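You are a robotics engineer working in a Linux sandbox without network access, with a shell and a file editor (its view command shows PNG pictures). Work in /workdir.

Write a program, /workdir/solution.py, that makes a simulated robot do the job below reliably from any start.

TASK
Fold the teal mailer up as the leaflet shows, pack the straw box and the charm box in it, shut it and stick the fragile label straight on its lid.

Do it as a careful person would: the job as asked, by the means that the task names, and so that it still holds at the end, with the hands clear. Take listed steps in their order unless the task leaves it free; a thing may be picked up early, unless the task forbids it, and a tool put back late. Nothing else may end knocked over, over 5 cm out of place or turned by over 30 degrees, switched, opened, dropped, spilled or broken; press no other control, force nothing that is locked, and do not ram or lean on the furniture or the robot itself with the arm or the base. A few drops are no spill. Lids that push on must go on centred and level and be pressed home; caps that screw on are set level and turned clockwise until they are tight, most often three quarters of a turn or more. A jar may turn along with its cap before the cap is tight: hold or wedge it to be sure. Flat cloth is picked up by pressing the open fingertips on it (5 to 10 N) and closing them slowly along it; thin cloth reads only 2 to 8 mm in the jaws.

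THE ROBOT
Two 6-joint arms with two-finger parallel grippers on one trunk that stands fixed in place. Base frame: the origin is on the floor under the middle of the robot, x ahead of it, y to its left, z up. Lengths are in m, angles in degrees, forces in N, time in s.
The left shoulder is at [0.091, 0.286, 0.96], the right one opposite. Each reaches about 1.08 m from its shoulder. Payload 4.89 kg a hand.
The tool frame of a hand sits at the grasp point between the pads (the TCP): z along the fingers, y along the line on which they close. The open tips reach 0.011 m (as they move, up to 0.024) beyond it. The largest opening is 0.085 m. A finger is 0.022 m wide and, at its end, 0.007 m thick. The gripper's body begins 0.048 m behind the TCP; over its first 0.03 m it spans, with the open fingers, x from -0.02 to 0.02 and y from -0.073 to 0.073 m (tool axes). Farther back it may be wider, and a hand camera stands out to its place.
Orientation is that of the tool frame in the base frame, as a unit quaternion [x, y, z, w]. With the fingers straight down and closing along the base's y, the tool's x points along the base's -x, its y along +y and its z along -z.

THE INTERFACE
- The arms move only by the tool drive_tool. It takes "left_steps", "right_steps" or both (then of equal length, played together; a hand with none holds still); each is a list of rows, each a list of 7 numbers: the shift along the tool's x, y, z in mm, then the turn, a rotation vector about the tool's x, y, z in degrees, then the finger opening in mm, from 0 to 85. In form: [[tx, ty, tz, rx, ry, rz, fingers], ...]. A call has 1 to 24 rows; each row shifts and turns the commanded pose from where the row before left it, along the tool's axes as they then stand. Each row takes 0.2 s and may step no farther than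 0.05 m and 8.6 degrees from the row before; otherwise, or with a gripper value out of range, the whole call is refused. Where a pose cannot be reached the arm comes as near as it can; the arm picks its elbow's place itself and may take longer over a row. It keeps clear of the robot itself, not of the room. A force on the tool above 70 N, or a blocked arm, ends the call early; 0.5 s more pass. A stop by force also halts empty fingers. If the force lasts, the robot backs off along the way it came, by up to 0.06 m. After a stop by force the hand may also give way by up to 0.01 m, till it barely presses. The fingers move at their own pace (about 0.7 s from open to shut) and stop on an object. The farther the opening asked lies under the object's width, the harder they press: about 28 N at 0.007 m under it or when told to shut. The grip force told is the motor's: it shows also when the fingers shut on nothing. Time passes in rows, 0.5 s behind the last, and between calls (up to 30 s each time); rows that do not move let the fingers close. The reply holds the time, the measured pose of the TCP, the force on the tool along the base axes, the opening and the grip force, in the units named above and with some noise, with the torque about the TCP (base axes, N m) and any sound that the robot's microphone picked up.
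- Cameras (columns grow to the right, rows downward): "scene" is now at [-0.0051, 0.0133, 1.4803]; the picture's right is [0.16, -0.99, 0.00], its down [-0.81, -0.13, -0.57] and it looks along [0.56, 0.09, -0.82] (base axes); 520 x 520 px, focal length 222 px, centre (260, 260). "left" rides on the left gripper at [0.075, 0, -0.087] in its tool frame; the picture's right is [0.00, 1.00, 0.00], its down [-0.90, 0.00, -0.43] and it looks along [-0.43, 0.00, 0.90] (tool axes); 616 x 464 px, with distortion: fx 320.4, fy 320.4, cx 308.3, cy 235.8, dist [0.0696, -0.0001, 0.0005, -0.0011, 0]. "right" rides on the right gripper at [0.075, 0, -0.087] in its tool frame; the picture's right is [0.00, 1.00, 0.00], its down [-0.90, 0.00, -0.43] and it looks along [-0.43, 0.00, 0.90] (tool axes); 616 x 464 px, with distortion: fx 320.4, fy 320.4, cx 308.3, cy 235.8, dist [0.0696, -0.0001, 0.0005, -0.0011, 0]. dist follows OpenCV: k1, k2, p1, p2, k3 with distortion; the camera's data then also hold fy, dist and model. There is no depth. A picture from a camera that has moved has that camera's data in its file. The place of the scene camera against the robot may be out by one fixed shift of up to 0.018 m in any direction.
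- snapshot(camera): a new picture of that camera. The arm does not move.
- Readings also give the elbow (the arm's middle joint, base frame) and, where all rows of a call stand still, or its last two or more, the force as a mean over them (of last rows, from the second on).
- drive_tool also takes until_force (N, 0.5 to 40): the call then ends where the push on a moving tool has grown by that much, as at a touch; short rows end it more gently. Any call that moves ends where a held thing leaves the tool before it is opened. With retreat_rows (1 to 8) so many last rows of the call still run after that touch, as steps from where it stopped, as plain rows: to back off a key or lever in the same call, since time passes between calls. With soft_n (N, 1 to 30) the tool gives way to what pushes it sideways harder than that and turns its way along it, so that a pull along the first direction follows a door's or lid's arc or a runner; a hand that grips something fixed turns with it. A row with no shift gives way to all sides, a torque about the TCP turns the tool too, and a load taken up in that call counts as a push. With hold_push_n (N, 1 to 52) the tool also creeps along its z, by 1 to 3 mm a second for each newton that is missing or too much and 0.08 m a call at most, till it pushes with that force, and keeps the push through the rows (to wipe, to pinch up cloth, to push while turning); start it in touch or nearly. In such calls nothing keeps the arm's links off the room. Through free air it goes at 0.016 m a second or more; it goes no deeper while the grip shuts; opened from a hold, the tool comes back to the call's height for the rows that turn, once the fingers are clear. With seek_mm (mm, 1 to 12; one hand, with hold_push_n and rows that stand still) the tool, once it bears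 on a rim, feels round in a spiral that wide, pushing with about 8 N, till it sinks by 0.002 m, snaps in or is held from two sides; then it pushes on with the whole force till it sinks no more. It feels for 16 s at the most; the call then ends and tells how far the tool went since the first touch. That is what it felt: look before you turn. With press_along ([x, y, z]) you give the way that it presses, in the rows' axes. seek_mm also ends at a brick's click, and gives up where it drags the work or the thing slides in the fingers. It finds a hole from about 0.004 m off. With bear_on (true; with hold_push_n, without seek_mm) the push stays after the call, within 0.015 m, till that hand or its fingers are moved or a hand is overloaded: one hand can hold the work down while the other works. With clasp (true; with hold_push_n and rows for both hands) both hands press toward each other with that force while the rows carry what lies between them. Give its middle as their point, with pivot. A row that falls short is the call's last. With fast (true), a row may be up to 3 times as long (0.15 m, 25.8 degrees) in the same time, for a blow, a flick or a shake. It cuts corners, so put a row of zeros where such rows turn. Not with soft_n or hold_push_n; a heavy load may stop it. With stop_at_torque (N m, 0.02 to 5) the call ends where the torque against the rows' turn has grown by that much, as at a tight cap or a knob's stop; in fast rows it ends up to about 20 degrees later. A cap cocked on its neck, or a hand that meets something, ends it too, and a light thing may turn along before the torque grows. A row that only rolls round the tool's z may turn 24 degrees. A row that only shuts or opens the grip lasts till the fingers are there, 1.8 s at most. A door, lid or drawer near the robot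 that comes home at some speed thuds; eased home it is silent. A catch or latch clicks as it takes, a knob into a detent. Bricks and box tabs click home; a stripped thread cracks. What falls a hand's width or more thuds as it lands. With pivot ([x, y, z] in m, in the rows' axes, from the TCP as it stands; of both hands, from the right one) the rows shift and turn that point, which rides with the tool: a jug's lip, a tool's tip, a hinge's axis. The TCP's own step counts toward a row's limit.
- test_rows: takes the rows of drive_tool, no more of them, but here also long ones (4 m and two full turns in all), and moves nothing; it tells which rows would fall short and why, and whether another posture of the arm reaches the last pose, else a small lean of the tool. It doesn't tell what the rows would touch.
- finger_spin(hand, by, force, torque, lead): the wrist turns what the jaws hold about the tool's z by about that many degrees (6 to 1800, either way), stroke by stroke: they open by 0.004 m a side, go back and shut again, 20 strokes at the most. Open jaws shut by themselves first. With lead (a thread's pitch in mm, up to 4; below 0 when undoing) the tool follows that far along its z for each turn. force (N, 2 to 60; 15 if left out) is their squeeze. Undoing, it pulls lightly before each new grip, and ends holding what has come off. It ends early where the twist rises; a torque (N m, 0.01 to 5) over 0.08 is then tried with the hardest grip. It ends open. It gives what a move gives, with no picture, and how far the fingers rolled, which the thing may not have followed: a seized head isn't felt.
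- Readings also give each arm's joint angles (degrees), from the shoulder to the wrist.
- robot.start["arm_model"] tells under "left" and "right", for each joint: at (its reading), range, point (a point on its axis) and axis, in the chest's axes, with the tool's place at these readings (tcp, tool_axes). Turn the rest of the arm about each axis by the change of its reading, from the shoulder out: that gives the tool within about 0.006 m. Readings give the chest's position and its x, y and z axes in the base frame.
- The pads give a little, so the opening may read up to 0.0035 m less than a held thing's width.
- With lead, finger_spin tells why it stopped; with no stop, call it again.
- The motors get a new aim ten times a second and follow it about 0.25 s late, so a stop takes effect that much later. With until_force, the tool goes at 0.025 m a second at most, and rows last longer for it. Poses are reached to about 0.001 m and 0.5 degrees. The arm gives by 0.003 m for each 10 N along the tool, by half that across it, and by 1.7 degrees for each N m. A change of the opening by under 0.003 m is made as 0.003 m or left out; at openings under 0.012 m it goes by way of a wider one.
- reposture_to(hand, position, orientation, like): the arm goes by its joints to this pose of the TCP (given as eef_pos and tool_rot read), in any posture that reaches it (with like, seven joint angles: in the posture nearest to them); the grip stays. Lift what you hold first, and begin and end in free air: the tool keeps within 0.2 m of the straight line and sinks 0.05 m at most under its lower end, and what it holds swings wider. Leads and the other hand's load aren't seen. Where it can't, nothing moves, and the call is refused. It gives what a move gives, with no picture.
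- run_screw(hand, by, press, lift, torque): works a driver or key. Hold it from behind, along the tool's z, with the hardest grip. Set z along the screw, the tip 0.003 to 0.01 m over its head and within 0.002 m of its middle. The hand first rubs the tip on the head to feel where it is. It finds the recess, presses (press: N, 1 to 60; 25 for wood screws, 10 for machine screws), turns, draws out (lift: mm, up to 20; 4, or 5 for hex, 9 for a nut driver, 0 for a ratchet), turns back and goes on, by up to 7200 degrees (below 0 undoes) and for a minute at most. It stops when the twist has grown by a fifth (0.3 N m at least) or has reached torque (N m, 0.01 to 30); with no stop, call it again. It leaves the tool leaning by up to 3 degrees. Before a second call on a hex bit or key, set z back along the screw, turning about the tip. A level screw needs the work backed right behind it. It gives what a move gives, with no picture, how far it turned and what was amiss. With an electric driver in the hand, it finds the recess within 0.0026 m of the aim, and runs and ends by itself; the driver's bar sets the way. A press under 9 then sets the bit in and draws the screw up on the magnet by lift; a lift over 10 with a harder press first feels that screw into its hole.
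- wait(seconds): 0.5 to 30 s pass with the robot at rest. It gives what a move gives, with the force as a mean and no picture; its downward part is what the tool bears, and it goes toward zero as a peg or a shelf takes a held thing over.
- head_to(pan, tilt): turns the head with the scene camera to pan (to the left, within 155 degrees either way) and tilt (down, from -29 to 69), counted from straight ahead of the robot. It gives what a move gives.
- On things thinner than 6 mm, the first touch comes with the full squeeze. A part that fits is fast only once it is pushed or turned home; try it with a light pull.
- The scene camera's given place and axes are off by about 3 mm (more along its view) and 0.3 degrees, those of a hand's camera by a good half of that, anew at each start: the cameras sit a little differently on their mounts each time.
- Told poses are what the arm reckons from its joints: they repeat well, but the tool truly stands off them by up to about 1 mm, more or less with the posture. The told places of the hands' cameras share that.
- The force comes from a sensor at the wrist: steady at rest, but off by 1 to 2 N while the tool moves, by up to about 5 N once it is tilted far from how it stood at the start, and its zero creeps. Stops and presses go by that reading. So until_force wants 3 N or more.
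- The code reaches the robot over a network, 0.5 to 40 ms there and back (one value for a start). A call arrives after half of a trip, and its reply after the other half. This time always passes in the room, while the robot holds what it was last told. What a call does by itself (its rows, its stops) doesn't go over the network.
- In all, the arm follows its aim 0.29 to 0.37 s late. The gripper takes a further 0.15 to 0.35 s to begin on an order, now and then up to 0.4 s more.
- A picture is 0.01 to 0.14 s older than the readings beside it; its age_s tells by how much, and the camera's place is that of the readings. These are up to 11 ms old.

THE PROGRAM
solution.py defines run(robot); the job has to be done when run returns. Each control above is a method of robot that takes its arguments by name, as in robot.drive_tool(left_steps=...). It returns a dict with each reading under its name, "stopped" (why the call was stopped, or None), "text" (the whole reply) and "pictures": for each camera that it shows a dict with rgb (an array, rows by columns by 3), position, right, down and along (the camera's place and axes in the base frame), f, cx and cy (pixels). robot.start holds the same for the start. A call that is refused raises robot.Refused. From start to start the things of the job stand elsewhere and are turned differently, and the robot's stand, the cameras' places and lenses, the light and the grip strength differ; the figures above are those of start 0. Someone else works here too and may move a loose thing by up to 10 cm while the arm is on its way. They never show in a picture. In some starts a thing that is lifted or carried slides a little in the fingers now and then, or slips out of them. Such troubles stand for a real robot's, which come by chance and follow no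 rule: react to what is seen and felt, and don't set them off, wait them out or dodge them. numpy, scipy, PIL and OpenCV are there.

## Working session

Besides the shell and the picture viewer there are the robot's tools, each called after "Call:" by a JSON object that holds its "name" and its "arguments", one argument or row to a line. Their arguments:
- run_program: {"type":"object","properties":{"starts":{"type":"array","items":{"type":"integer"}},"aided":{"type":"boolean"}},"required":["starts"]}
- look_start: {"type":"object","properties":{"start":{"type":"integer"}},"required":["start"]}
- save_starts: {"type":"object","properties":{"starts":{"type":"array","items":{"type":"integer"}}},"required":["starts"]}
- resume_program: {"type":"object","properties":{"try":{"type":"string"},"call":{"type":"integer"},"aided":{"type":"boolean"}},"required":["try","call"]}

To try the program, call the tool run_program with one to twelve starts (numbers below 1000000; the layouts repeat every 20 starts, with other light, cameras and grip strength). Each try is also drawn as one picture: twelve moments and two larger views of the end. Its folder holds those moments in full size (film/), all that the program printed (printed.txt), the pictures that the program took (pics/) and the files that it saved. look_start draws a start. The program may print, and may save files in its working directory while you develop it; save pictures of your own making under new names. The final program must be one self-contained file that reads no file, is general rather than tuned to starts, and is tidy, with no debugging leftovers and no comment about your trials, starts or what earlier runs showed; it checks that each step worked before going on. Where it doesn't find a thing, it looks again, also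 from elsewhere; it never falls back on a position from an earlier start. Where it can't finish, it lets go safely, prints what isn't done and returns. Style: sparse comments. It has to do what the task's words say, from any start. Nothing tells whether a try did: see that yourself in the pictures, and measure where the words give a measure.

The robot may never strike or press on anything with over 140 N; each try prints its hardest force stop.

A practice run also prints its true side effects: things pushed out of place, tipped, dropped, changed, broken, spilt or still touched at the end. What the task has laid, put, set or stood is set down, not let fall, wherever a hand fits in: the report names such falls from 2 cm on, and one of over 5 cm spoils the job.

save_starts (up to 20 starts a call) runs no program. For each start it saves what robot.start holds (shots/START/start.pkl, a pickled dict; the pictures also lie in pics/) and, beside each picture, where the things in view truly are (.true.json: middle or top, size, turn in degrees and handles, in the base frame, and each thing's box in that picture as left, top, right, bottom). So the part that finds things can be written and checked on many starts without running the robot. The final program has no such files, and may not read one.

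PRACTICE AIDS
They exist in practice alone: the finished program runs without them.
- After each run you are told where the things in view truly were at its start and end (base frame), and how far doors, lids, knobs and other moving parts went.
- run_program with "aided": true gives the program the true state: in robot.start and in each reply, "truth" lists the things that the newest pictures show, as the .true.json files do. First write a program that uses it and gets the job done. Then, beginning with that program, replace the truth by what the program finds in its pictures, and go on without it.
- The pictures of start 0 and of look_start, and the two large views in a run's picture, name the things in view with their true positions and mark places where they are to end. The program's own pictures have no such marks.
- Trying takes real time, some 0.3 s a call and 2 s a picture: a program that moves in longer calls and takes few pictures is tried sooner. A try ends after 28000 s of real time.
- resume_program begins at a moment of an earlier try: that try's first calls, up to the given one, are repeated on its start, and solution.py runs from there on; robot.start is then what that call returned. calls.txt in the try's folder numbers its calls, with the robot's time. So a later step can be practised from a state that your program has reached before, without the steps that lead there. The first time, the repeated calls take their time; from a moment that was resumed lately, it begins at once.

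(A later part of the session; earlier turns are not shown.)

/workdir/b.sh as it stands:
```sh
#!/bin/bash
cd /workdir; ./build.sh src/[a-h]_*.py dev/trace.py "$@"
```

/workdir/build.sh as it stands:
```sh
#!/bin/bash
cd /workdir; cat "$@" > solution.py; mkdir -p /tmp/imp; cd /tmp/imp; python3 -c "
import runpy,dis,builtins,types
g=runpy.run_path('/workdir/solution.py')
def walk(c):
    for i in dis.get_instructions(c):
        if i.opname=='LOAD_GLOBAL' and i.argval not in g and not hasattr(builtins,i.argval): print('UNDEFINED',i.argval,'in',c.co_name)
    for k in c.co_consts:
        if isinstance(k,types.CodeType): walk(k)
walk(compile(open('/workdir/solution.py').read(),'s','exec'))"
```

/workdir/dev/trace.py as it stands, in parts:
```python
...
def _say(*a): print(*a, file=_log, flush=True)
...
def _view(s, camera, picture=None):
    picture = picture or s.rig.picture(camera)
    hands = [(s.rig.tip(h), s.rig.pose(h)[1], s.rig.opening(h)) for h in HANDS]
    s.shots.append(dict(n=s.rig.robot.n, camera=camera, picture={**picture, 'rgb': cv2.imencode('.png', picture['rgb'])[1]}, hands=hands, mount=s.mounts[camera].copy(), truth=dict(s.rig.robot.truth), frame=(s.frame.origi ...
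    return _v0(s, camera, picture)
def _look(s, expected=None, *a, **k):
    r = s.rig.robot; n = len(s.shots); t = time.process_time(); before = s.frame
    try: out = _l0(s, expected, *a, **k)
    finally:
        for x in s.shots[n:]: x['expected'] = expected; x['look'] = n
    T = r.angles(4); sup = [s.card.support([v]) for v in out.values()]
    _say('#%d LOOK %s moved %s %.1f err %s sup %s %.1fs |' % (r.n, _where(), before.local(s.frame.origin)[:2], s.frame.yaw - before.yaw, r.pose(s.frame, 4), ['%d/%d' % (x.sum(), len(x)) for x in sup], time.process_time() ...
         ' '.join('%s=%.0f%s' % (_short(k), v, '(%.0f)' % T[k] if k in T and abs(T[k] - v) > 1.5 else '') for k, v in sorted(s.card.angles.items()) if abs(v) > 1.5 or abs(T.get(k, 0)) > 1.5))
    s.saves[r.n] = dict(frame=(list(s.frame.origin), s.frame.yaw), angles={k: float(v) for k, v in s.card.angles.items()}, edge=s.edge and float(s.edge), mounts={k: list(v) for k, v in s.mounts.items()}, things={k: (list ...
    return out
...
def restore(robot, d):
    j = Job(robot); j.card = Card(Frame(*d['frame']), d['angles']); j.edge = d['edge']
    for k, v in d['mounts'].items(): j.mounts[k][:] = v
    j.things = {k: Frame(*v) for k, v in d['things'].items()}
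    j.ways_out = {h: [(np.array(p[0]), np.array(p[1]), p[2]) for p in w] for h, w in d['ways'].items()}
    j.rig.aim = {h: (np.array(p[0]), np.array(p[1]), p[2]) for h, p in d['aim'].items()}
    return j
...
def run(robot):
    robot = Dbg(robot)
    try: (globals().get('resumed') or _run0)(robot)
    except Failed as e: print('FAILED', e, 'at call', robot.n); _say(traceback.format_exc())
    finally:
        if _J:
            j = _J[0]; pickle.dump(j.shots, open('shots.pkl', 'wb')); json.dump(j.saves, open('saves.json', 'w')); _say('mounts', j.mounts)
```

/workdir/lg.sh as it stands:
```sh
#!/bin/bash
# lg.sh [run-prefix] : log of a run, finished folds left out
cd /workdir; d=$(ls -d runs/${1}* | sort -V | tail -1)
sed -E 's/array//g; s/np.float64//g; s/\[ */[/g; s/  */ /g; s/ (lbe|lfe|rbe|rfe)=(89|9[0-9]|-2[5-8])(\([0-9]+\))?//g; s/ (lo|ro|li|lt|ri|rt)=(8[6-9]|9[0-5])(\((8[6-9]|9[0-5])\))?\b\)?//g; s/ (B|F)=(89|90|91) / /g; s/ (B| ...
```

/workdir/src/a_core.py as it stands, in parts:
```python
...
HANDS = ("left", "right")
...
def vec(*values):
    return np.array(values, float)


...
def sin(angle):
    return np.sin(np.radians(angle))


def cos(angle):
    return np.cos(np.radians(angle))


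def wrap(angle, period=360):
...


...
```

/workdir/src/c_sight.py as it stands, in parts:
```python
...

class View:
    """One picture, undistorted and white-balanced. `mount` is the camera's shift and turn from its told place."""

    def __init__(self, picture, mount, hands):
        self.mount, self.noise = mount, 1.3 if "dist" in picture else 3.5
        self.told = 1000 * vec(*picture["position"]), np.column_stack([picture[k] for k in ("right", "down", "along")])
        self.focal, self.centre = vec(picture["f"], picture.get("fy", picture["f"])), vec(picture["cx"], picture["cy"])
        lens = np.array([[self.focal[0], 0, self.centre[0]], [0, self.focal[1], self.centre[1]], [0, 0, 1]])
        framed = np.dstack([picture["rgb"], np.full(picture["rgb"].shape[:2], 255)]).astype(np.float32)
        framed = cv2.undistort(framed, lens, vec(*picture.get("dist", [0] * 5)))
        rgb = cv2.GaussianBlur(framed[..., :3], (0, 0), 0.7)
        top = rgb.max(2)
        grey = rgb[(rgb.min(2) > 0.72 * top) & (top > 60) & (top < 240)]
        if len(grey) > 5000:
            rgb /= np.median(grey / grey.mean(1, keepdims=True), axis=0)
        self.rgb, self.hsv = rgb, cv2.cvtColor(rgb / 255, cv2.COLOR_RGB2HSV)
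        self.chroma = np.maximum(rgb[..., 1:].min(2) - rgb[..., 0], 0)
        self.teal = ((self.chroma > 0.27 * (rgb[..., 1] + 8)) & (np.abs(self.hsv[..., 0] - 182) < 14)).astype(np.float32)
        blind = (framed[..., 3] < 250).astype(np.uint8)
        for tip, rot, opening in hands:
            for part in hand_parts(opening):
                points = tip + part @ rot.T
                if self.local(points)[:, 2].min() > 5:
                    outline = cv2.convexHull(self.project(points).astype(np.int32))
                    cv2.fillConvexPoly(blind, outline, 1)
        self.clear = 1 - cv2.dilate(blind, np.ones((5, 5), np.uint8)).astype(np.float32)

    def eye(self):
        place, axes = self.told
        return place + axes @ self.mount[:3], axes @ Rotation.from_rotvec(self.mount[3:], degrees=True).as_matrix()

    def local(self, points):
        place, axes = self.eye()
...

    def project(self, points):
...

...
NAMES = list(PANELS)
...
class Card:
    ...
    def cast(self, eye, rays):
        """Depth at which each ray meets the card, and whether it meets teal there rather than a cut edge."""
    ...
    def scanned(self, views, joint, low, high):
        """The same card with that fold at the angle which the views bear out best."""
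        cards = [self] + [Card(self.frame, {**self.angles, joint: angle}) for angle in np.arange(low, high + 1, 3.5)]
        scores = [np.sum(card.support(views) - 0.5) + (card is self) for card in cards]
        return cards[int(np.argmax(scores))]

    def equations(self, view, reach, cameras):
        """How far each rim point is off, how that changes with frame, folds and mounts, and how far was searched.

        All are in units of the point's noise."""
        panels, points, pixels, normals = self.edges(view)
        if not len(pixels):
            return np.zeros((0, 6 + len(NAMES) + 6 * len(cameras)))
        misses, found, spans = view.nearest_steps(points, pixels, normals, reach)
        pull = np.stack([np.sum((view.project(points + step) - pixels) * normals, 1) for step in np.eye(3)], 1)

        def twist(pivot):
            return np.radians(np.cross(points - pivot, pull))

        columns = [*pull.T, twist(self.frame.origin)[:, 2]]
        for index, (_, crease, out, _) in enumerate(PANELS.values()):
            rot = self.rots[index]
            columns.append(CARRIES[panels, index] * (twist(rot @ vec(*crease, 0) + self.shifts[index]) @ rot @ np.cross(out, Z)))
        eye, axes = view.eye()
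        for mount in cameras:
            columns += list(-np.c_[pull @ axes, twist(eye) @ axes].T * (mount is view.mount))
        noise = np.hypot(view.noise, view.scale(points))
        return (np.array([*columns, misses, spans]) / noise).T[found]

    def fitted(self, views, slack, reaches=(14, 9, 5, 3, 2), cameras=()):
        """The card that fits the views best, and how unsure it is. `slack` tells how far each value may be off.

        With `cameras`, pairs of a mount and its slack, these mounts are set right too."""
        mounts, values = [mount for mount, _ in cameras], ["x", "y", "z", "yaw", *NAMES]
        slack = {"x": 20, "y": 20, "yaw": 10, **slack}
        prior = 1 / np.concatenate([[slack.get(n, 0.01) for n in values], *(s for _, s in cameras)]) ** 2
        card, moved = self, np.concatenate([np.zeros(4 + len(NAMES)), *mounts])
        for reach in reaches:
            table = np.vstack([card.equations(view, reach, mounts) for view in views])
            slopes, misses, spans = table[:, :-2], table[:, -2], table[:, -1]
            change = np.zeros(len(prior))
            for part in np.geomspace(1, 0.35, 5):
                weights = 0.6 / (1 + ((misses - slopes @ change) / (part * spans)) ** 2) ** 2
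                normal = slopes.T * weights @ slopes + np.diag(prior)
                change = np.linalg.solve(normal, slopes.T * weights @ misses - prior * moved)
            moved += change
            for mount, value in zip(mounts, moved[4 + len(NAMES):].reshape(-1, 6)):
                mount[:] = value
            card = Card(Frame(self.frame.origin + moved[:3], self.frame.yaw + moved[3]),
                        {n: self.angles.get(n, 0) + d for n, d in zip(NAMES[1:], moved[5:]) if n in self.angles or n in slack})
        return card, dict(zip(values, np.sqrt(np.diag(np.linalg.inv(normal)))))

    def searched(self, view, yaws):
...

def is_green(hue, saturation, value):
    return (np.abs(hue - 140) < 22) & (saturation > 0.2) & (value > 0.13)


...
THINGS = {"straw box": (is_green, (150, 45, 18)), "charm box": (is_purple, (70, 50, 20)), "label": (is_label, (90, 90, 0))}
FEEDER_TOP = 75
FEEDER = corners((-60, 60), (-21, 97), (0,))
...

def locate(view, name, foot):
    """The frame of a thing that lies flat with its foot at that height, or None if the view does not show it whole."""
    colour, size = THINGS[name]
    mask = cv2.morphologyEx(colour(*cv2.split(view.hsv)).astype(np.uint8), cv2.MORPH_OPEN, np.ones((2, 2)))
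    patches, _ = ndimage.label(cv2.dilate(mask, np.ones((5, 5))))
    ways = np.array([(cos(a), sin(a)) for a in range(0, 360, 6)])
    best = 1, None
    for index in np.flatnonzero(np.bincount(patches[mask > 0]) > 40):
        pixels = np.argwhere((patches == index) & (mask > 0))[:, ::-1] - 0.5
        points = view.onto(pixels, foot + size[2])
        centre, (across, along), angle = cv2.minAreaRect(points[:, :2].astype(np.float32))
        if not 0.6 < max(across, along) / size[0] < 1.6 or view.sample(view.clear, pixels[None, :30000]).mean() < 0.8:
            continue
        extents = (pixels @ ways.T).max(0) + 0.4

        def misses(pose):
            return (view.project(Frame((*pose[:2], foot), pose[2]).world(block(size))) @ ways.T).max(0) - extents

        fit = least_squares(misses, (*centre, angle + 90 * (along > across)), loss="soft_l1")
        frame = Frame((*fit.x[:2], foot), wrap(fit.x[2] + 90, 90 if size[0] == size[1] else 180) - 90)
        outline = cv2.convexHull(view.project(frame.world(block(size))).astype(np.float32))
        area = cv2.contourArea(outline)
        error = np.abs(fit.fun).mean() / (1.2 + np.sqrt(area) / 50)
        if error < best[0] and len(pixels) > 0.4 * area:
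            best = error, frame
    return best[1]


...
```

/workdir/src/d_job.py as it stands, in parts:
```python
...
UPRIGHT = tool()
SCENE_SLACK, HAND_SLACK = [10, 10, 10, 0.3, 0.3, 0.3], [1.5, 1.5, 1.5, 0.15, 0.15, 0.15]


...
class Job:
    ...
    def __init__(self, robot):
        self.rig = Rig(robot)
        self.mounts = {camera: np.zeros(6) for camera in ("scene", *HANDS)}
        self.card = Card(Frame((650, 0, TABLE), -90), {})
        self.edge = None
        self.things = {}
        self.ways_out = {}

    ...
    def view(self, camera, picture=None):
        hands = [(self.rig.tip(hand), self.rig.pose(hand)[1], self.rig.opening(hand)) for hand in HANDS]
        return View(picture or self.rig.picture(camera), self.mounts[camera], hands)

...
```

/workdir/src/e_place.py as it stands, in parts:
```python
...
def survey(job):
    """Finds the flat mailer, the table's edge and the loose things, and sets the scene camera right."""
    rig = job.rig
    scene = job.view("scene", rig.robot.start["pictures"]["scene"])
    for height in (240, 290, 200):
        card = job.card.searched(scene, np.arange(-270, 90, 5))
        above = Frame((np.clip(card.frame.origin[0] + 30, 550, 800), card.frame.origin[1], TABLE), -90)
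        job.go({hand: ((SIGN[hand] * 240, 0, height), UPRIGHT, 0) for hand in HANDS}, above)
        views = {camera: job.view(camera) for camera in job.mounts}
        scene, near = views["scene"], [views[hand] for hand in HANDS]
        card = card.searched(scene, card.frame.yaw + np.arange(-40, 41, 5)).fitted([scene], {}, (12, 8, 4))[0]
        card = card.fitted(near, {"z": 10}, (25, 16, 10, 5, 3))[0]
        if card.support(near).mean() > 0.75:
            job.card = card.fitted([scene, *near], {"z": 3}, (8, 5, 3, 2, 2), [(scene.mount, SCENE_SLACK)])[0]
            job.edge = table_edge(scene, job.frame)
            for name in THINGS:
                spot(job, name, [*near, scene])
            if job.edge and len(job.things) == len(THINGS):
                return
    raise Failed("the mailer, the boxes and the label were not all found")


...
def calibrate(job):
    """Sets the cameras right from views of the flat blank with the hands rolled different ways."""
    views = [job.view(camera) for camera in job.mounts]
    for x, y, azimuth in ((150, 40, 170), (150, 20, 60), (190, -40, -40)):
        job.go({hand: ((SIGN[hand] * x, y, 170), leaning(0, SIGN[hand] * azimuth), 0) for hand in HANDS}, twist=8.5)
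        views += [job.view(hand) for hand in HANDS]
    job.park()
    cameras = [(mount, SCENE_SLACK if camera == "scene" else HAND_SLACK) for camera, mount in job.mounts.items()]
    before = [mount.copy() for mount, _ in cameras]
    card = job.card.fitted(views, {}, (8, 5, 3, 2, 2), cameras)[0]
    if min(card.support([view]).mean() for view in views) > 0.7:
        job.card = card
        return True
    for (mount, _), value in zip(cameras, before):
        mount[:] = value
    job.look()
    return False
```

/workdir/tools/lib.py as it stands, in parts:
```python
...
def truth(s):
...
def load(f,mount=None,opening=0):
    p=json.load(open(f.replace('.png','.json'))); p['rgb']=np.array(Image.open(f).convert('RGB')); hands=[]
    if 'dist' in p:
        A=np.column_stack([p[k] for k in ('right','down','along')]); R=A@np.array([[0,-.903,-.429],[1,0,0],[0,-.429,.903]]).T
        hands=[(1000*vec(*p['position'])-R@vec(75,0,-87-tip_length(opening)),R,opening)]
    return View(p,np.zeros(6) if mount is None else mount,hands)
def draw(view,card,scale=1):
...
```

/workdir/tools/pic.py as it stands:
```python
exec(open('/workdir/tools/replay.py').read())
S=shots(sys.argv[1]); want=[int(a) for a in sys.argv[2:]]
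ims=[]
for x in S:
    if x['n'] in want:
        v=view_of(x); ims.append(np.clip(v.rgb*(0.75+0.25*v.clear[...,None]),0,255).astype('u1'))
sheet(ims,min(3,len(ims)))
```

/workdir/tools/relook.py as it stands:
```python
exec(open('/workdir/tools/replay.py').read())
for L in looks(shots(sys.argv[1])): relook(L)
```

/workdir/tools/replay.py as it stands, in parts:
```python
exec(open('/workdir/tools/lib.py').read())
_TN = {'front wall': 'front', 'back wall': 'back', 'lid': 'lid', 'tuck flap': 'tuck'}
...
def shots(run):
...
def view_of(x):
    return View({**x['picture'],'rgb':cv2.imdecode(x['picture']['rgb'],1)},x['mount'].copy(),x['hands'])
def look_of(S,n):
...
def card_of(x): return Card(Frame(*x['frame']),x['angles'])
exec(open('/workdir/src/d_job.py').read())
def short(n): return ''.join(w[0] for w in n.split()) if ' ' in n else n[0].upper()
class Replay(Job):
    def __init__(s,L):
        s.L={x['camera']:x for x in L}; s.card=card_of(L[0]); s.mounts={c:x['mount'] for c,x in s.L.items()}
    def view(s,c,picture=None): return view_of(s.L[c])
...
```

View /workdir/view/a.png

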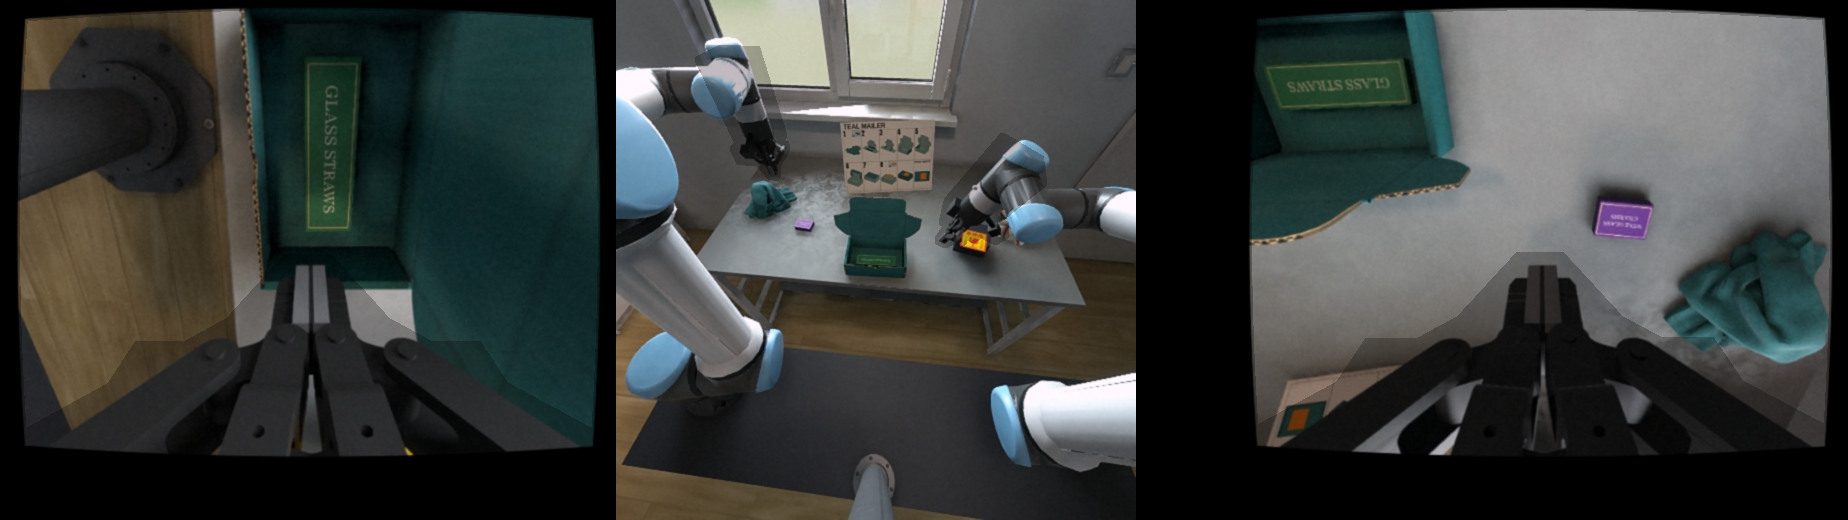

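```bash
cd /workdir && python3 - <<'EOF'
p='/workdir/src/c_sight.py'; s=open(p).read()
s=s.replace('''class View:
    """One picture, undistorted and white-balanced. `mount` is the camera's shift and turn from its told place."""

    def __init__(self, picture, mount, hands):
        self.mount, self.noise = mount, 1.3 if "dist" in picture else 3.5
''','''class Camera:
    """What is learnt of a camera: its shift and turn from the told place, and its colour cast."""

    def __init__(self, on_hand):
        self.mount, self.cast, self.greys = np.zeros(6), np.ones(3, np.float32), 2000
        self.slack = [1.5] * 3 + [0.15] * 3 if on_hand else [10] * 3 + [0.3] * 3
        self.noise = 1.3 if on_hand else 3.5

    def balanced(self, rgb):
        top = rgb.max(2)
        grey = rgb[(rgb.min(2) > 0.72 * top) & (top > 60) & (top < 240)]
        if len(grey) > self.greys:
            self.cast, self.greys = np.median(grey / grey.mean(1, keepdims=True), axis=0), len(grey)
        return rgb / self.cast


class View:
    """One picture, undistorted and white-balanced, with the hands masked out."""

    def __init__(self, picture, camera, hands):
        self.camera = camera
''')
s=s.replace('''        rgb = cv2.GaussianBlur(framed[..., :3], (0, 0), 0.7)
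        top = rgb.max(2)
        grey = rgb[(rgb.min(2) > 0.72 * top) & (top > 60) & (top < 240)]
        if len(grey) > 5000:
            rgb /= np.median(grey / grey.mean(1, keepdims=True), axis=0)
''','''        rgb = camera.balanced(cv2.GaussianBlur(framed[..., :3], (0, 0), 0.7))
''')
s=s.replace('''        place, axes = self.told
        return place + axes @ self.mount[:3], axes @ Rotation.from_rotvec(self.mount[3:], degrees=True).as_matrix()''','''        (place, axes), mount = self.told, self.camera.mount
        return place + axes @ mount[:3], axes @ Rotation.from_rotvec(mount[3:], degrees=True).as_matrix()''')
s=s.replace('''        for mount in cameras:
            columns += list(-np.c_[pull @ axes, twist(eye) @ axes].T * (mount is view.mount))''','''        for camera in cameras:
            columns += list(-np.c_[pull @ axes, twist(eye) @ axes].T * (camera is view.camera))''')
s=s.replace("np.hypot(view.noise,","np.hypot(view.camera.noise,")
s=s.replace('''        """The card that fits the views best, and how unsure it is. `slack` tells how far each value may be off.

        With `cameras`, pairs of a mount and its slack, these mounts are set right too."""
        mounts, values = [mount for mount, _ in cameras], ["x", "y", "z", "yaw", *NAMES]
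''','''        """The card that fits the views best; `slack` tells how far each value may be off. Sets `cameras` right too."""
        mounts, values = [camera.mount for camera in cameras], ["x", "y", "z", "yaw", *NAMES]
''')
s=s.replace("*(s for _, s in cameras)])","*(c.slack for c in cameras)])").replace("card.equations(view, reach, mounts)","card.equations(view, reach, cameras)")
s=s.replace("        return card, dict(zip(values, np.sqrt(np.diag(np.linalg.inv(normal)))))\n","        return card\n")
i=s.index("def is_green"); j=s.index("FEEDER_TOP")
s=s[:i]+'''def greens(view):
    r, g, b = cv2.split(cv2.GaussianBlur(view.rgb, (0, 0), 0.6))
    return [np.minimum(g - b, g - r) / (g + 10) > level for level in (0.1, 0.15, 0.21)]


def purples(view):
    r, g, b = cv2.split(cv2.GaussianBlur(view.rgb, (0, 0), 0.6))
    return [np.minimum(b - g, 2 * r - 1.6 * g) / (b + 10) > level for level in (0.12, 0.2, 0.28)]


def oranges(view):
    hue, saturation, value = cv2.split(view.hsv)
    red, yellow = np.abs(wrap(hue - 28)) < 42, np.abs(hue - 56) < 10
    return [(red & (saturation > level) | yellow & (saturation > 0.4)) & (value > least) for level, least in ((0.66, 0.38), (0.72, 0.2))]


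THINGS = {"straw box": (greens, (150, 45, 18)), "charm box": (purples, (70, 50, 20)), "label": (oranges, (90, 90, 0))}
'''+s[j:]
s=s.replace('''def locate(view, name, foot):
    """The frame of a thing that lies flat with its foot at that height, or None if the view does not show it whole."""
    colour, size = THINGS[name]
    mask = cv2.morphologyEx(colour(*cv2.split(view.hsv)).astype(np.uint8), cv2.MORPH_OPEN, np.ones((2, 2)))
    patches, _ = ndimage.label(cv2.dilate(mask, np.ones((5, 5))))
    ways = np.array([(cos(a), sin(a)) for a in range(0, 360, 6)])
    best = 1, None
    for index in np.flatnonzero(np.bincount(patches[mask > 0]) > 40):
        pixels = np.argwhere((patches == index) & (mask > 0))[:, ::-1] - 0.5
        points''','''def patches(masks):
    for mask in masks:
        mask = cv2.morphologyEx(mask.astype(np.uint8), cv2.MORPH_OPEN, np.ones((3, 3)))
        numbers, _ = ndimage.label(cv2.dilate(mask, np.ones((5, 5))))
        for number in np.flatnonzero(np.bincount(numbers[mask > 0]) > 40):
            yield np.argwhere((numbers == number) & (mask > 0))[:, ::-1]


def locate(view, name, foot):
    """The frame of a thing that lies flat with its foot at that height, or None if the view does not show it whole."""
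    colours, size = THINGS[name]
    ways = np.array([(cos(a), sin(a)) for a in range(0, 360, 6)])
    best = 1, None
    for pixels in patches(colours(view)):
        points''')
open(p,'w').write(s)
import re
p='/workdir/src/d_job.py'; s=open(p).read()
s=s.replace("SCENE_SLACK, HAND_SLACK = [10, 10, 10, 0.3, 0.3, 0.3], [1.5, 1.5, 1.5, 0.15, 0.15, 0.15]\n","")
s=s.replace('self.mounts = {camera: np.zeros(6) for camera in ("scene", *HANDS)}','self.cameras = {name: Camera(name in HANDS) for name in ("scene", *HANDS)}').replace("self.mounts[camera]","self.cameras[camera]")
s=re.sub(r"(\.fitted\([^\n]*?\))\[0\]",r"\1",s)
open(p,'w').write(s)
p='/workdir/src/e_place.py'; s=open(p).read()
s=s.replace("job.mounts}","job.cameras}").replace("for camera in job.mounts]","for camera in job.cameras]").replace("[(scene.mount, SCENE_SLACK)]","[scene.camera]")
s=s.replace('''    cameras = [(mount, SCENE_SLACK if camera == "scene" else HAND_SLACK) for camera, mount in job.mounts.items()]
    before = [mount.copy() for mount, _ in cameras]''','''    cameras = list(job.cameras.values())
    before = [camera.mount.copy() for camera in cameras]''').replace('''    for (mount, _), value in zip(cameras, before):
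        mount[:] = value''','''    for camera, mount in zip(cameras, before):
        camera.mount = mount''')
s=re.sub(r"(\.fitted\([^\n]*?\))\[0\]",r"\1",s)
open(p,'w').write(s)
p='/workdir/dev/trace.py'; s=open(p).read()
s=s.replace("mount=s.mounts[camera].copy()","mount=s.cameras[camera].mount.copy(), cast=(s.cameras[camera].cast, s.cameras[camera].greys)")
s=s.replace("mounts={k: list(v) for k, v in s.mounts.items()}","mounts={k: list(v.mount) for k, v in s.cameras.items()}, casts={k: (v.cast.tolist(), v.greys) for k, v in s.cameras.items()}")
s=s.replace("    for k, v in d['mounts'].items(): j.mounts[k][:] = v\n","    for k, v in d['mounts'].items(): j.cameras[k].mount[:] = v\n    for k, v in d.get('casts', {}).items(): j.cameras[k].cast, j.cameras[k].greys = np.float32(v[0]), v[1]\n")
s=s.replace("_say('mounts', j.mounts)","_say('mounts', [c.mount for c in j.cameras.values()])")
open(p,'w').write(s)
p='/workdir/tools/lib.py'; s=open(p).read()
s=s.replace("    return View(p,np.zeros(6) if mount is None else mount,hands)","    return View(p,Camera('dist' in p),hands)")
open(p,'w').write(s)
p='/workdir/tools/replay.py'; s=open(p).read()
s=s.replace("    return View({**x['picture'],'rgb':cv2.imdecode(x['picture']['rgb'],1)},x['mount'].copy(),x['hands'])","    c=Camera(x['camera']!='scene'); c.mount=x['mount'].copy()\n    if 'cast' in x: c.cast,c.greys=x['cast']\n    return View({**x['picture'],'rgb':cv2.imdecode(x['picture']['rgb'],1)},c,x['hands'])").replace("; s.mounts={c:x['mount'] for c,x in s.L.items()}","")
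open(p,'w').write(s)
EOF
grep -n "fitted" src/[d-h]*.py | cut -c1-170; cat > tools/loc.py <<'EOF'
exec(open('/workdir/tools/replay.py').read())
def test(v,T,tag,z=740):
    out=[]
    for name in THINGS:
        t=T.get(name if name!='label' else 'fragile label')
        if not t: continue
        c=1000*vec(*t['centre']); p=v.project(c)
        if not (v.local(c)[2]>0 and 20<p[0]<v.rgb.shape[1]-20 and 20<p[1]<v.rgb.shape[0]-20 and v.clear[int(p[1]),int(p[0])]): continue
        f=locate(v,name,c[2]-THINGS[name][1][2]/2)
        out.append((name[0],None if f is None else (np.round(f.origin[:2]-c[:2]).astype(int).tolist(),round(wrap(f.yaw-t['yaw'],90)))))
    return out
if sys.argv[1]=='starts':
    for s in range(20): print(s,*[(c[0],test(load(f'/workdir/shots/{s}/pics/000_{c}.png',opening=85),truth(s),s)) for c in ('scene','left','right')])
else:
    for r in sys.argv[1:]:
        for x in shots(r):
            if 'look' not in x and x['camera']!='scene':
                o=test(view_of(x),x['truth'],0)
                if o: print(r,x['n'],x['camera'],o)
EOF
python3 tools/loc.py 060 058 057| tr -d "'(),"; python3 tools/loc.py starts | tr -d "'(),"
```

```text
src/d_job.py:84:                guess = guess.searched(scene, self.frame.yaw + np.arange(-40, 41, 5)).fitted([scene], {}, (12, 8, 4))
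src/d_job.py:85:            card = guess.fitted(seen, slack)
src/d_job.py:88:            card = card.fitted(seen, slack, (8, 5, 3, 2))
src/e_place.py:16:        card = card.searched(scene, card.frame.yaw + np.arange(-40, 41, 5)).fitted([scene], {}, (12, 8, 4))
src/e_place.py:17:        card = card.fitted(near, {"z": 10}, (25, 16, 10, 5, 3))
src/e_place.py:19:            job.card = card.fitted([scene, *near], {"z": 3}, (8, 5, 3, 2, 2), [scene.camera])
src/e_place.py:125:    card = job.card.fitted(views, {}, (8, 5, 3, 2, 2), cameras)
060 244 left [s [0 1] 0]
060 253 left [s [0 0] 0]
060 259 left [c [1 1] 1]
060 262 left [s [0 -2] 1 c [1 0] 1]
060 265 left [c [1 2] 0]
060 268 left [c [0 1] 1]
060 284 left [c [1 1] 1]
060 287 left [s [0 -2] 1 c [1 0] 1]
060 290 left [c [0 1] 0]
060 293 left [c [1 0] 1]
060 309 left [c [1 1] 1]
060 312 left [s [0 -2] 1 c [1 0] 1]
060 315 left [c [1 1] 0]
060 318 left [c [0 0] 2]
058 244 left [s [0 1] 0]
058 257 left [c [0 1] 0]
058 319 right [l [0 0] -1]
057 3 left [s [0 0] -1 c [0 1] 1]
057 4 right [l [-1 -1] 0]
057 23 left [s None]
057 26 left [c None]
0 s [s [22 20] -2 c [28 22] 1 l [15 -4] 5] l [s [1 1] 0 c [1 1] 0] r [l [-1 1] -1]
1 s [s [11 17] 2 c [13 15] 2 l [11 1] -3] l [s [1 0] 0 c [2 0] 0] r [l [0 0] -1]
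2 s [s [19 19] -4 c [19 18] -5 l [6 4] -10] l [s [2 3] 0 c [3 3] -1] r []
3 s [s [13 17] -1 c [14 18] 0 l None] l [s [-4 0] 0 c [-5 0] 0] r [l None]
4 s [s [13 3] 2 c [17 2] 0 l None] l [s [1 -3] 1 c [2 -3] -1] r [l None]
5 s [s [18 17] -1 c [25 18] 1 l None] l [s [-3 -1] 0 c [-2 0] -1] r []
6 s [s [20 10] 0 c [22 10] -5 l [16 -6] -4] l [s [0 0] 0 c [0 1] -1] r []
7 s [s [16 18] -2 c [21 17] -2 l [18 -1] -11] l [s [0 -2] 0 c [1 -3] 0] r [l [1 2] 0]
8 s [s [14 18] -1 c [16 17] 1 l None] l [s [0 2] 0 c [1 1] 0] r [l None]
9 s [s [10 13] -1 c [12 12] -2 l [12 -7] -5] l [s [-2 1] 1 c [-1 0] 0] r [l [0 -1] -1]
10 s [s [9 11] -2 c [9 8] 1 l [9 4] 1] l [s [-1 1] 0 c [-1 1] 2] r [l [-1 -1] 0]
11 s [s [22 1] 1 c [23 0] 0 l [14 -9] -4] l [s [-1 0] 0 c [-2 -1] 0] r [l [-1 -1] 0]
12 s [s [8 0] -2 c [10 0] -1 l None] l [s [-2 -3] 0 c [-2 -2] 0] r [l [-2 0] 0]
13 s [s [13 -4] -2 c [16 -4] -6 l [10 -14] -9] l [s [2 0] 0 c [2 0] 0] r [l [3 -3] 0]
14 s [s [17 13] -1 c [21 13] -1 l [13 4] -3] l [s [-2 3] 0 c [-2 3] 1] r [l [1 -3] -1]
15 s [s [7 7] -1 c [11 6] -1 l [5 -6] -4] l [s [-3 -2] 0 c [-4 -2] -1] r [l [-1 0] 0]
16 s [s [27 18] 0 c [33 18] 0 l [25 -1] -4] l [s [0 -1] 1 c [2 -2] 1] r [c None]
17 s [s [24 6] -1 c None l [15 -9] -8] l [s None c [-1 -2] 0] r []
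18 s [s [24 16] 1 c [31 17] -6 l [36 -9] 2] l [s [0 1] 0 c [0 1] 0] r [l [3 -1] 0]
19 s [s [11 10] -2 c [14 9] 3 l [10 -4] 0] l [s [-1 4] 0 c [-1 4] 0] r [l [2 2] -1]
```

```bash
cd /workdir && ./b.sh dev/resume.py; python3 tools/relook.py 058 | tail -3 | cut -c1-200
```

```text
300 [ 1.1 -0.2  1. ] 0.4 ['275/286', '86/119', '85/112'] 1.3s F=87.2(89.6) L=-0.5(2.0) T=70.6(67.0) lt=92.8(91.3) li=93.6(88.0) lw=97.4(98.4) lfe=92.2(89.6) lbe=95.8(89.6) rt=94.5(91.1) ri=91.1(88.3) 
317 [ 1.6 -0.   1. ] 0.0 ['261/266', '61/61', '60/74'] 1.5s L=91.4(82.0) T=88.8(96.5) lt=92.8(91.3) li=93.6(88.1) lfe=92.2(89.6) lbe=95.8(89.6) rt=94.6(90.7) ri=91.2(88.7) rw=95.9(99.3) rfe=91.3(89.6)
333 [ 1.4 -0.   1. ] -0.3 ['262/268', '61/62', '61/77'] 0.7s L=91.6(83.0) T=88.3(95.5) lt=92.9(91.0) li=93.7(88.1) lfe=92.2(89.6) lbe=95.8(89.6) rt=94.6(90.5) ri=91.3(88.7) rw=95.9(99.3) rfe=91.1(89.6
```

Call:
{"name": "resume_program", "arguments": {
  "try": "058_start10",
  "call": 242,
  "aided": true
}}

```text
start 10: the program ran to its end; ended at 664 s after 105 calls; force stops 0; side effects: none; picture: runs/061_start10/film.png
truly, at the start (base frame, m): teal mailer middle [0.615, 0.034, 0.741], turned -86.0 degrees; straw box middle [0.575, 0.396, 0.749], turned -69.0 degrees; teal mailer inside top [0.619, 0.034, 0.743], turned -86.0 degrees; charm box middle [0.681, 0.387, 0.75], turned -96.0 degrees; fragile label middle [0.612, -0.296, 0.815], turned -103.0 degrees; teal mailer right front ear middle [0.528, -0.108, 0.741], turned to -0.0 degrees (shut 90.0, open 0.0); teal mailer right wall top middle [0.629, -0.142, 0.741], turned to 0.0 degrees (shut 90.0, open 0.0); teal mailer right outer wall middle [0.626, -0.107, 0.741], turned to 0.0 degrees (shut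 90.0, open 0.0); teal mailer right inner wall middle [0.631, -0.178, 0.741], turned to 0.0 degrees (shut 90.0, open 0.0); label feeder middle [0.649, -0.305, 0.777], turned -103.0 degrees; teal mailer front wall middle [0.517, 0.026, 0.741], turned to 0.0 degrees (shut 90.0, open 0.0); teal mailer right back ear middle [0.723, -0.093, 0.741], turned to 0.0 degrees (shut 90.0, open 0.0); teal mailer left front ear middle [0.507, 0.161, 0.741], turned to -0.0 degrees (shut 90.0, open 0.0); teal mailer left inner wall middle [0.599, 0.246, 0.741], turned to 0.0 degrees (shut 90.0, open 0.0); teal mailer left wall top middle [0.602, 0.21, 0.741], turned to 0.0 degrees (shut 90.0, open 0.0); teal mailer left outer wall middle [0.604, 0.175, 0.741], turned to 0.0 degrees (shut 90.0, open 0.0)
truly, at the end (base frame, m): fragile label middle [0.534, 0.041, 0.806], turned -87.0 degrees; teal mailer right wall top middle [0.535, -0.045, 0.806], turned to 91.0 degrees (shut 90.0, open 0.0); teal mailer left wall top middle [0.53, 0.165, 0.806], turned to 91.4 degrees (shut 90.0, open 0.0); teal mailer right outer wall middle [0.535, -0.048, 0.774], turned to 89.6 degrees (shut 90.0, open 0.0); teal mailer left outer wall middle [0.53, 0.169, 0.774], turned to 89.6 degrees (shut 90.0, open 0.0); teal mailer right lid wing middle [0.535, -0.033, 0.78], turned to 99.3 degrees (shut 90.0, open 0.0); teal mailer right inner wall middle [0.535, -0.041, 0.774], turned to 88.3 degrees (shut 90.0, open 0.0); teal mailer left lid wing middle [0.53, 0.153, 0.78], turned to 101.0 degrees (shut 90.0, open 0.0); teal mailer left inner wall middle [0.53, 0.162, 0.774], turned to 87.9 degrees (shut 90.0, open 0.0); teal mailer lid middle [0.533, 0.06, 0.804], turned to 91.0 degrees (shut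 90.0, open 0.0); teal mailer front wall middle [0.466, 0.059, 0.774], turned to 89.4 degrees (shut 90.0, open 0.0); teal mailer tuck flap middle [0.469, 0.059, 0.773], turned to 88.6 degrees (shut 90.0, open 0.0); label feeder middle [0.649, -0.305, 0.777], turned -103.0 degrees; teal mailer back wall middle [0.599, 0.062, 0.774], turned to 91.0 degrees (shut 90.0, open 0.0)
truly, parts that move: teal mailer right front ear turns from 90 (shut) to 0 (open) degrees: -0 at the start, -0 to 89.6 on the way, 89.6 at the end; teal mailer right wall top turns from 90 (shut) to 0 (open) degrees: 0 at the start, 0 to 91.4 on the way, 91 at the end; teal mailer right outer wall turns from 90 (shut) to 0 (open) degrees: 0 at the start, 0 to 89.6 on the way, 89.6 at the end; teal mailer right inner wall turns from 90 (shut) to 0 (open) degrees: 0 at the start, 0 to 88.3 on the way, 88.3 at the end; teal mailer front wall turns from 90 (shut) to 0 (open) degrees: 0 at the start, 0 to 90.4 on the way, 89.4 at the end; teal mailer right back ear turns from 90 (shut) to 0 (open) degrees: 0 at the start, 0 to 89.6 on the way, 89.6 at the end; teal mailer left front ear turns from 90 (shut) to 0 (open) degrees: -0 at the start, -0 to 89.6 on the way, 89.6 at the end; teal mailer left inner wall turns from 90 (shut) to 0 (open) degrees: 0 at the start, 0 to 87.9 on the way, 87.9 at the end
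```

```bash
cd /workdir && ./lg.sh 061 | grep -E "SPOT|LOOK|>>|nudge|lower|shut|peel|lay|resumed" | cut -c1-190 | grep -v "fold_to"; python3 - <<'EOF'
exec(open('/workdir/tools/replay.py').read())
print([(x['n'],x['camera']) for x in shots('061')][-9:])
EOF
```

```text
#244 SPOT straw box (([-332.9, 62.4, 0. ]), 18.3) true (([-332. , 62.3, 9. ]), 18.6, 0)
#250 lower:1215 | l[0 -6 13][0 0 2] w53 r[203 -54 200][-1 2 1] w0 | [2 -1 1]
#251 lower:1216 | l[1 -11 110][1 0 1] w53 r[203 -54 200][0 2 2] w0 | [2 -1 1]
#253 SPOT straw box (([0.5, -6.5, 0. ]), 0.1) true (([0.5, -6.6, 12. ]), -0.4, 0)
#254 nudge:1233 | l[0 -44 80][1 0 1] w45 r[203 -54 200][-1 2 1] w0 | [2 -1 1]
#255 nudge:1234 | l[0 -44 11][0 -1 1] w45 r[203 -54 200][0 2 2] w0 | [2 -1 1]
#256 nudge:1235 | l[1 3 11][0 -1 1] w45 r[203 -54 200][-1 2 2] w0 | [2 -1 1]
#257 nudge:1236 | l[1 -21 130][0 0 0] w45 r[203 -54 200][0 1 2] w0 | [2 -1 1]
#259 SPOT straw box (([0.7, 36.9, 0. ]), -0.5) true (([1.3, 36.4, 12. ]), -0.4, 0)
#261 SPOT charm box (([-319.8, 168.5, 0. ]), -7.9) true (([-318.5, 167.9, 10. ]), -8.4, 0)
#267 lower:1215 | l[0 -17 16][0 0 1] w78 r[203 -54 200][0 2 2] w0 | [2 -1 1]
#268 lower:1216 | l[-1 -22 111][0 0 0] w78 r[203 -54 200][0 2 2] w0 | [2 -1 1]
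#270 SPOT charm box (([-0.4, -17.6, 0. ]), -0.6) true (([1. , -18.7, 13. ]), -0.4, 0)
#274 LOOK pack_boxes:1361 moved [0.2 0.6] -0.1 err [2 -1 1] sup ['254/275', '86/157', '87/160'] 0.7s | F=103(90)(88)(88)(91)
#307 shut:1120 | l[-88 81 22][-1 1 0] w0 r[205 -55 260][-1 2 1] w0 | [1 -8 1] lw=101 rw=100 T=66
#308 shut:1136 | l[-88 81 22][1 1 0] w0 r[-70 45 232][0 0 0] w50 | [1 -8 1] lw=101 rw=100 T=66
#309 shut:1137 | l[-88 81 22][0 0 0] w0 r[-70 44 188][0 0 2] w51 | [1 -8 1] lw=101 rw=100 T=101
#310 shut:1140 | l[-88 81 22][0 0 0] w0 r[-70 -6 155][0 1 5] w52 | [1 -8 1] lw=101 L=22 rw=100 T=106
 >> 311 stopped in row 7 (right hand): the held thing left the tool; the commanded pose is now the measured one
#312 shut:1140 | l[-88 79 22][0 1 0] w0 r[-70 -28 112][0 -1 7] w51 | [1 -5 1] -1 t0 lw=101 L=49 rw=99 T=115
#312 shut:1140 | l[-88 79 22][0 1 0] w0 r[-70 -28 112][0 -1 7] w51 | [1 -5 1] -1 t0 lw=101 L=49 rw=99 T=115
#313 shut:1140 | l[-88 80 22][0 2 0] w0 r[-70 -30 99][1 -3 8] w51 | [1 -1 1] -1 t0 lw=101 L=58 rw=99 T=113
#314 shut:1140 | l[-88 80 22][-1 2 0] w0 r[-71 -32 88][-1 -3 8] w51 | [1 -1 1] -1 t0 lw=101 L=67 rw=99 T=110
#315 shut:1141 | l[-88 80 22][0 1 0] w0 r[-70 -40 90][-1 1 3] w50 | [1 -1 1] -1 t0 lw=101 L=73 rw=99 T=101
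#316 shut:1142 | l[-88 80 22][0 0 0] w0 r[-70 -43 66][1 -1 9] w50 | [1 -1 1] -1 t0 lw=101 L=90 rw=99 T=90
#318 shut:1144 | l[-88 80 22][0 1 -1] w0 r[-69 -27 116][0 0 -1] w50 | [1 -1 1] -1 t0 lw=101 L=91 rw=99 T=89
#323 LOOK shut_lid:1371 moved [0.1 -0.9] -0.6 err [1 0 1] sup ['248/256', '67/69', '64/67'] 2.8s | F=99(89)(88) lw=103(101) L=88(91)(88)(91) rw=100 T=87(89)
#325 SPOT label (([359.8, 71. , 75. ]), -14.6) true (([359.9, 70.8, 75. ]), -14.3, 0)
#326 peel:1285 | l[-205 -56 200][-1 0 0] w0 r[406 22 100][-1 4 5] w46 | lw=101 L=91 T=89
#327 peel:1286 | l[-205 -56 200][-1 0 0] w0 r[376 29 82][-1 4 5] w46 | lw=101 L=91 T=89
#328 peel:1287 | l[-205 -56 200][-1 0 1] w0 r[377 30 82][-1 3 5] w0 | lw=101 L=91 T=89
#329 peel:1288 | l[-205 -56 200][-1 -1 2] w0 r[376 30 107][-1 4 5] w0 | lw=101 L=91 T=89
#330 peel:1289 | l[-205 -56 200][-1 0 1] w0 r[374 20 162][-2 4 4] w0 | lw=101 L=91 T=89
#331 resumed:1477 | l[-70 0 190][0 0 0] w0 r[32 -36 143][-1 4 3] w0 | lw=101 L=91 T=89
#335 resumed:1479 | l[-30 0 231][0 -1 0] w0 r[32 -36 143][-1 4 3] w0 | [1 0 1] lw=101 L=91 rw=99 T=89
#337 resumed:1480 | l[-61 10 200][1 1 1] w0 r[32 -36 143][-1 4 4] w0 | [1 0 1] lw=101 L=91 rw=99 T=89
#339 lay:1298 | l[-70 1 190][0 1 1] w0 r[32 -36 143][-1 4 4] w0 | [1 0 1] lw=101 L=91 rw=99 T=89
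#340 lay:1299 | l[-70 0 191][0 0 1] w0 r[46 -35 75][-1 4 4] w0 | [1 0 1] lw=101 L=90 rw=99 T=89
#341 lay:1300 | l[8 1 70][0 0 5] w0 r[46 -35 74][-1 4 2] w0 | [1 0 1] lw=101 L=91 rw=99 T=89
#342 lay:1301 | l[8 1 70][1 0 5] w0 r[204 -55 200][-1 2 1] w0 | [2 0 1] lw=101 L=91 rw=99 T=89
#343 lay:1302 | l[-71 0 190][0 0 1] w0 r[204 -55 200][-1 2 1] w0 | [2 0 1] lw=101 L=91 rw=99 T=89
#347 LOOK resumed:1481 moved [1.1 -0.1] 0.2 err [1 0 1] -1 t0 sup ['247/257', '65/68', '65/68'] 0.6s | F=99(89)(88)(91) lw=103(101) L=88(91)(88)(91) rw=100 T=87
[(325, 'right'), (332, 'left'), (333, 'right'), (334, 'scene'), (336, 'left'), (338, 'left'), (345, 'scene'), (346, 'left'), (347, 'right')]
```

```bash
cd /workdir && python3 tools/pic.py 061 332 333 336 338 345 347; ./lg.sh 061 | grep -E "LOOK|fold_wing|fold_tuck|pinch" | cut -c1-190 | head -24
```

```text
#274 LOOK pack_boxes:1361 moved [0.2 0.6] -0.1 err [2 -1 1] sup ['254/275', '86/157', '87/160'] 0.7s | F=103(90)(88)(88)(91)
#275 pinch:656 | l[-59 67 263][0 1 0] w45 r[205 -55 260][0 2 1] w0 | [2 -1 1]
#276 pinch:657 | l[-39 67 222][0 0 0] w45 r[205 -55 260][0 2 1] w0 | [2 -1 1]
#277 pinch:659 | l[-40 67 222][1 0 9] w3 r[205 -56 260][0 2 1] w0 | [2 -1 2]
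#278 fold_wing:1089 | l[-40 67 222][1 1 10] w3 r[137 95 140][0 3 2] w0 | [2 -1 2]
#279 fold_wing:1090 | l[-40 67 222][0 1 9] w3 r[52 44 140][0 2 4] w0 | [1 -2 2] rw=169
#281 fold_wing:1092 | l[-40 67 222][-1 0 9] w3 r[205 -54 260][0 2 2] w0 | [1 -2 2] rw=100
#286 LOOK fold_to:1306 moved [-0.1 7.7] -0.7 err [1 -10 1] sup ['244/264', '102/137', '79/121'] 1.5s | B=93 F=97(90)(88)(90) lw=2(88)(91) rw=101(100)
#287 pinch:656 | l[-205 -65 260][-1 0 0] w0 r[58 55 262][0 3 2] w45 | [1 -10 1] rw=100
#288 pinch:657 | l[-204 -65 260][0 0 0] w0 r[40 56 221][0 2 2] w45 | [1 -10 1] rw=100
#289 pinch:659 | l[-204 -65 260][-1 0 0] w0 r[40 57 221][-1 1 8] w3 | [1 -9 2] rw=100 T=2
#290 fold_wing:1089 | l[-137 88 140][0 1 0] w0 r[40 57 221][-2 2 8] w3 | [1 -9 2] rw=100 T=2
#291 fold_wing:1090 | l[-53 38 140][-1 -1 1] w0 r[41 57 221][1 2 8] w3 | [2 -10 2] lw=172 rw=100 T=3
#293 fold_wing:1092 | l[-206 -54 260][-1 0 0] w0 r[40 57 221][1 2 7] w3 | [2 -10 1] lw=101 rw=100 T=2
#298 LOOK fold_to:1306 moved [-0.4 -2.1] 0.1 err [1 -8 1] sup ['252/266', '105/139', '99/141'] 1.6s | B=94 F=100(90)(88)(90) lw=103(101) L=-3(-0)(88)(90)(91) rw=101
#299 fold_tuck:1108 | l[-205 -52 260][0 0 0] w0 r[0 57 257][0 1 0] w0 | [1 -8 1] lw=101 rw=100
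#300 fold_tuck:1110 | l[-205 -52 260][1 0 0] w0 r[0 27 252][2 0 13] w0 | [1 -8 1] lw=101 L=8 rw=100 T=2
#301 fold_tuck:1111 | l[-205 -52 260][1 0 0] w0 r[0 7 177][-1 -1 3] w0 | [1 -8 4] 0 t2 lw=101 L=2 rw=100 T=114
#303 fold_tuck:1113 | l[-205 -52 260][0 0 1] w0 r[205 -54 260][-1 2 2] w0 | [1 -7 1] lw=101 rw=100 T=66
#306 LOOK fold_to:1306 moved [0.1 1. ] 0.1 err [1 -8 1] sup ['288/305', '100/137', '99/139'] 1.8s | B=94(90) F=100(90)(88)(90) lw=103(101) L=-3(1)(88)(90)(91) rw=100 T=65(66)
#323 LOOK shut_lid:1371 moved [0.1 -0.9] -0.6 err [1 0 1] sup ['248/256', '67/69', '64/67'] 2.8s | F=99(89)(88) lw=103(101) L=88(91)(88)(91) rw=100 T=87(89)
#347 LOOK resumed:1481 moved [1.1 -0.1] 0.2 err [1 0 1] -1 t0 sup ['247/257', '65/68', '65/68'] 0.6s | F=99(89)(88)(91) lw=103(101) L=88(91)(88)(91) rw=100 T=87
```

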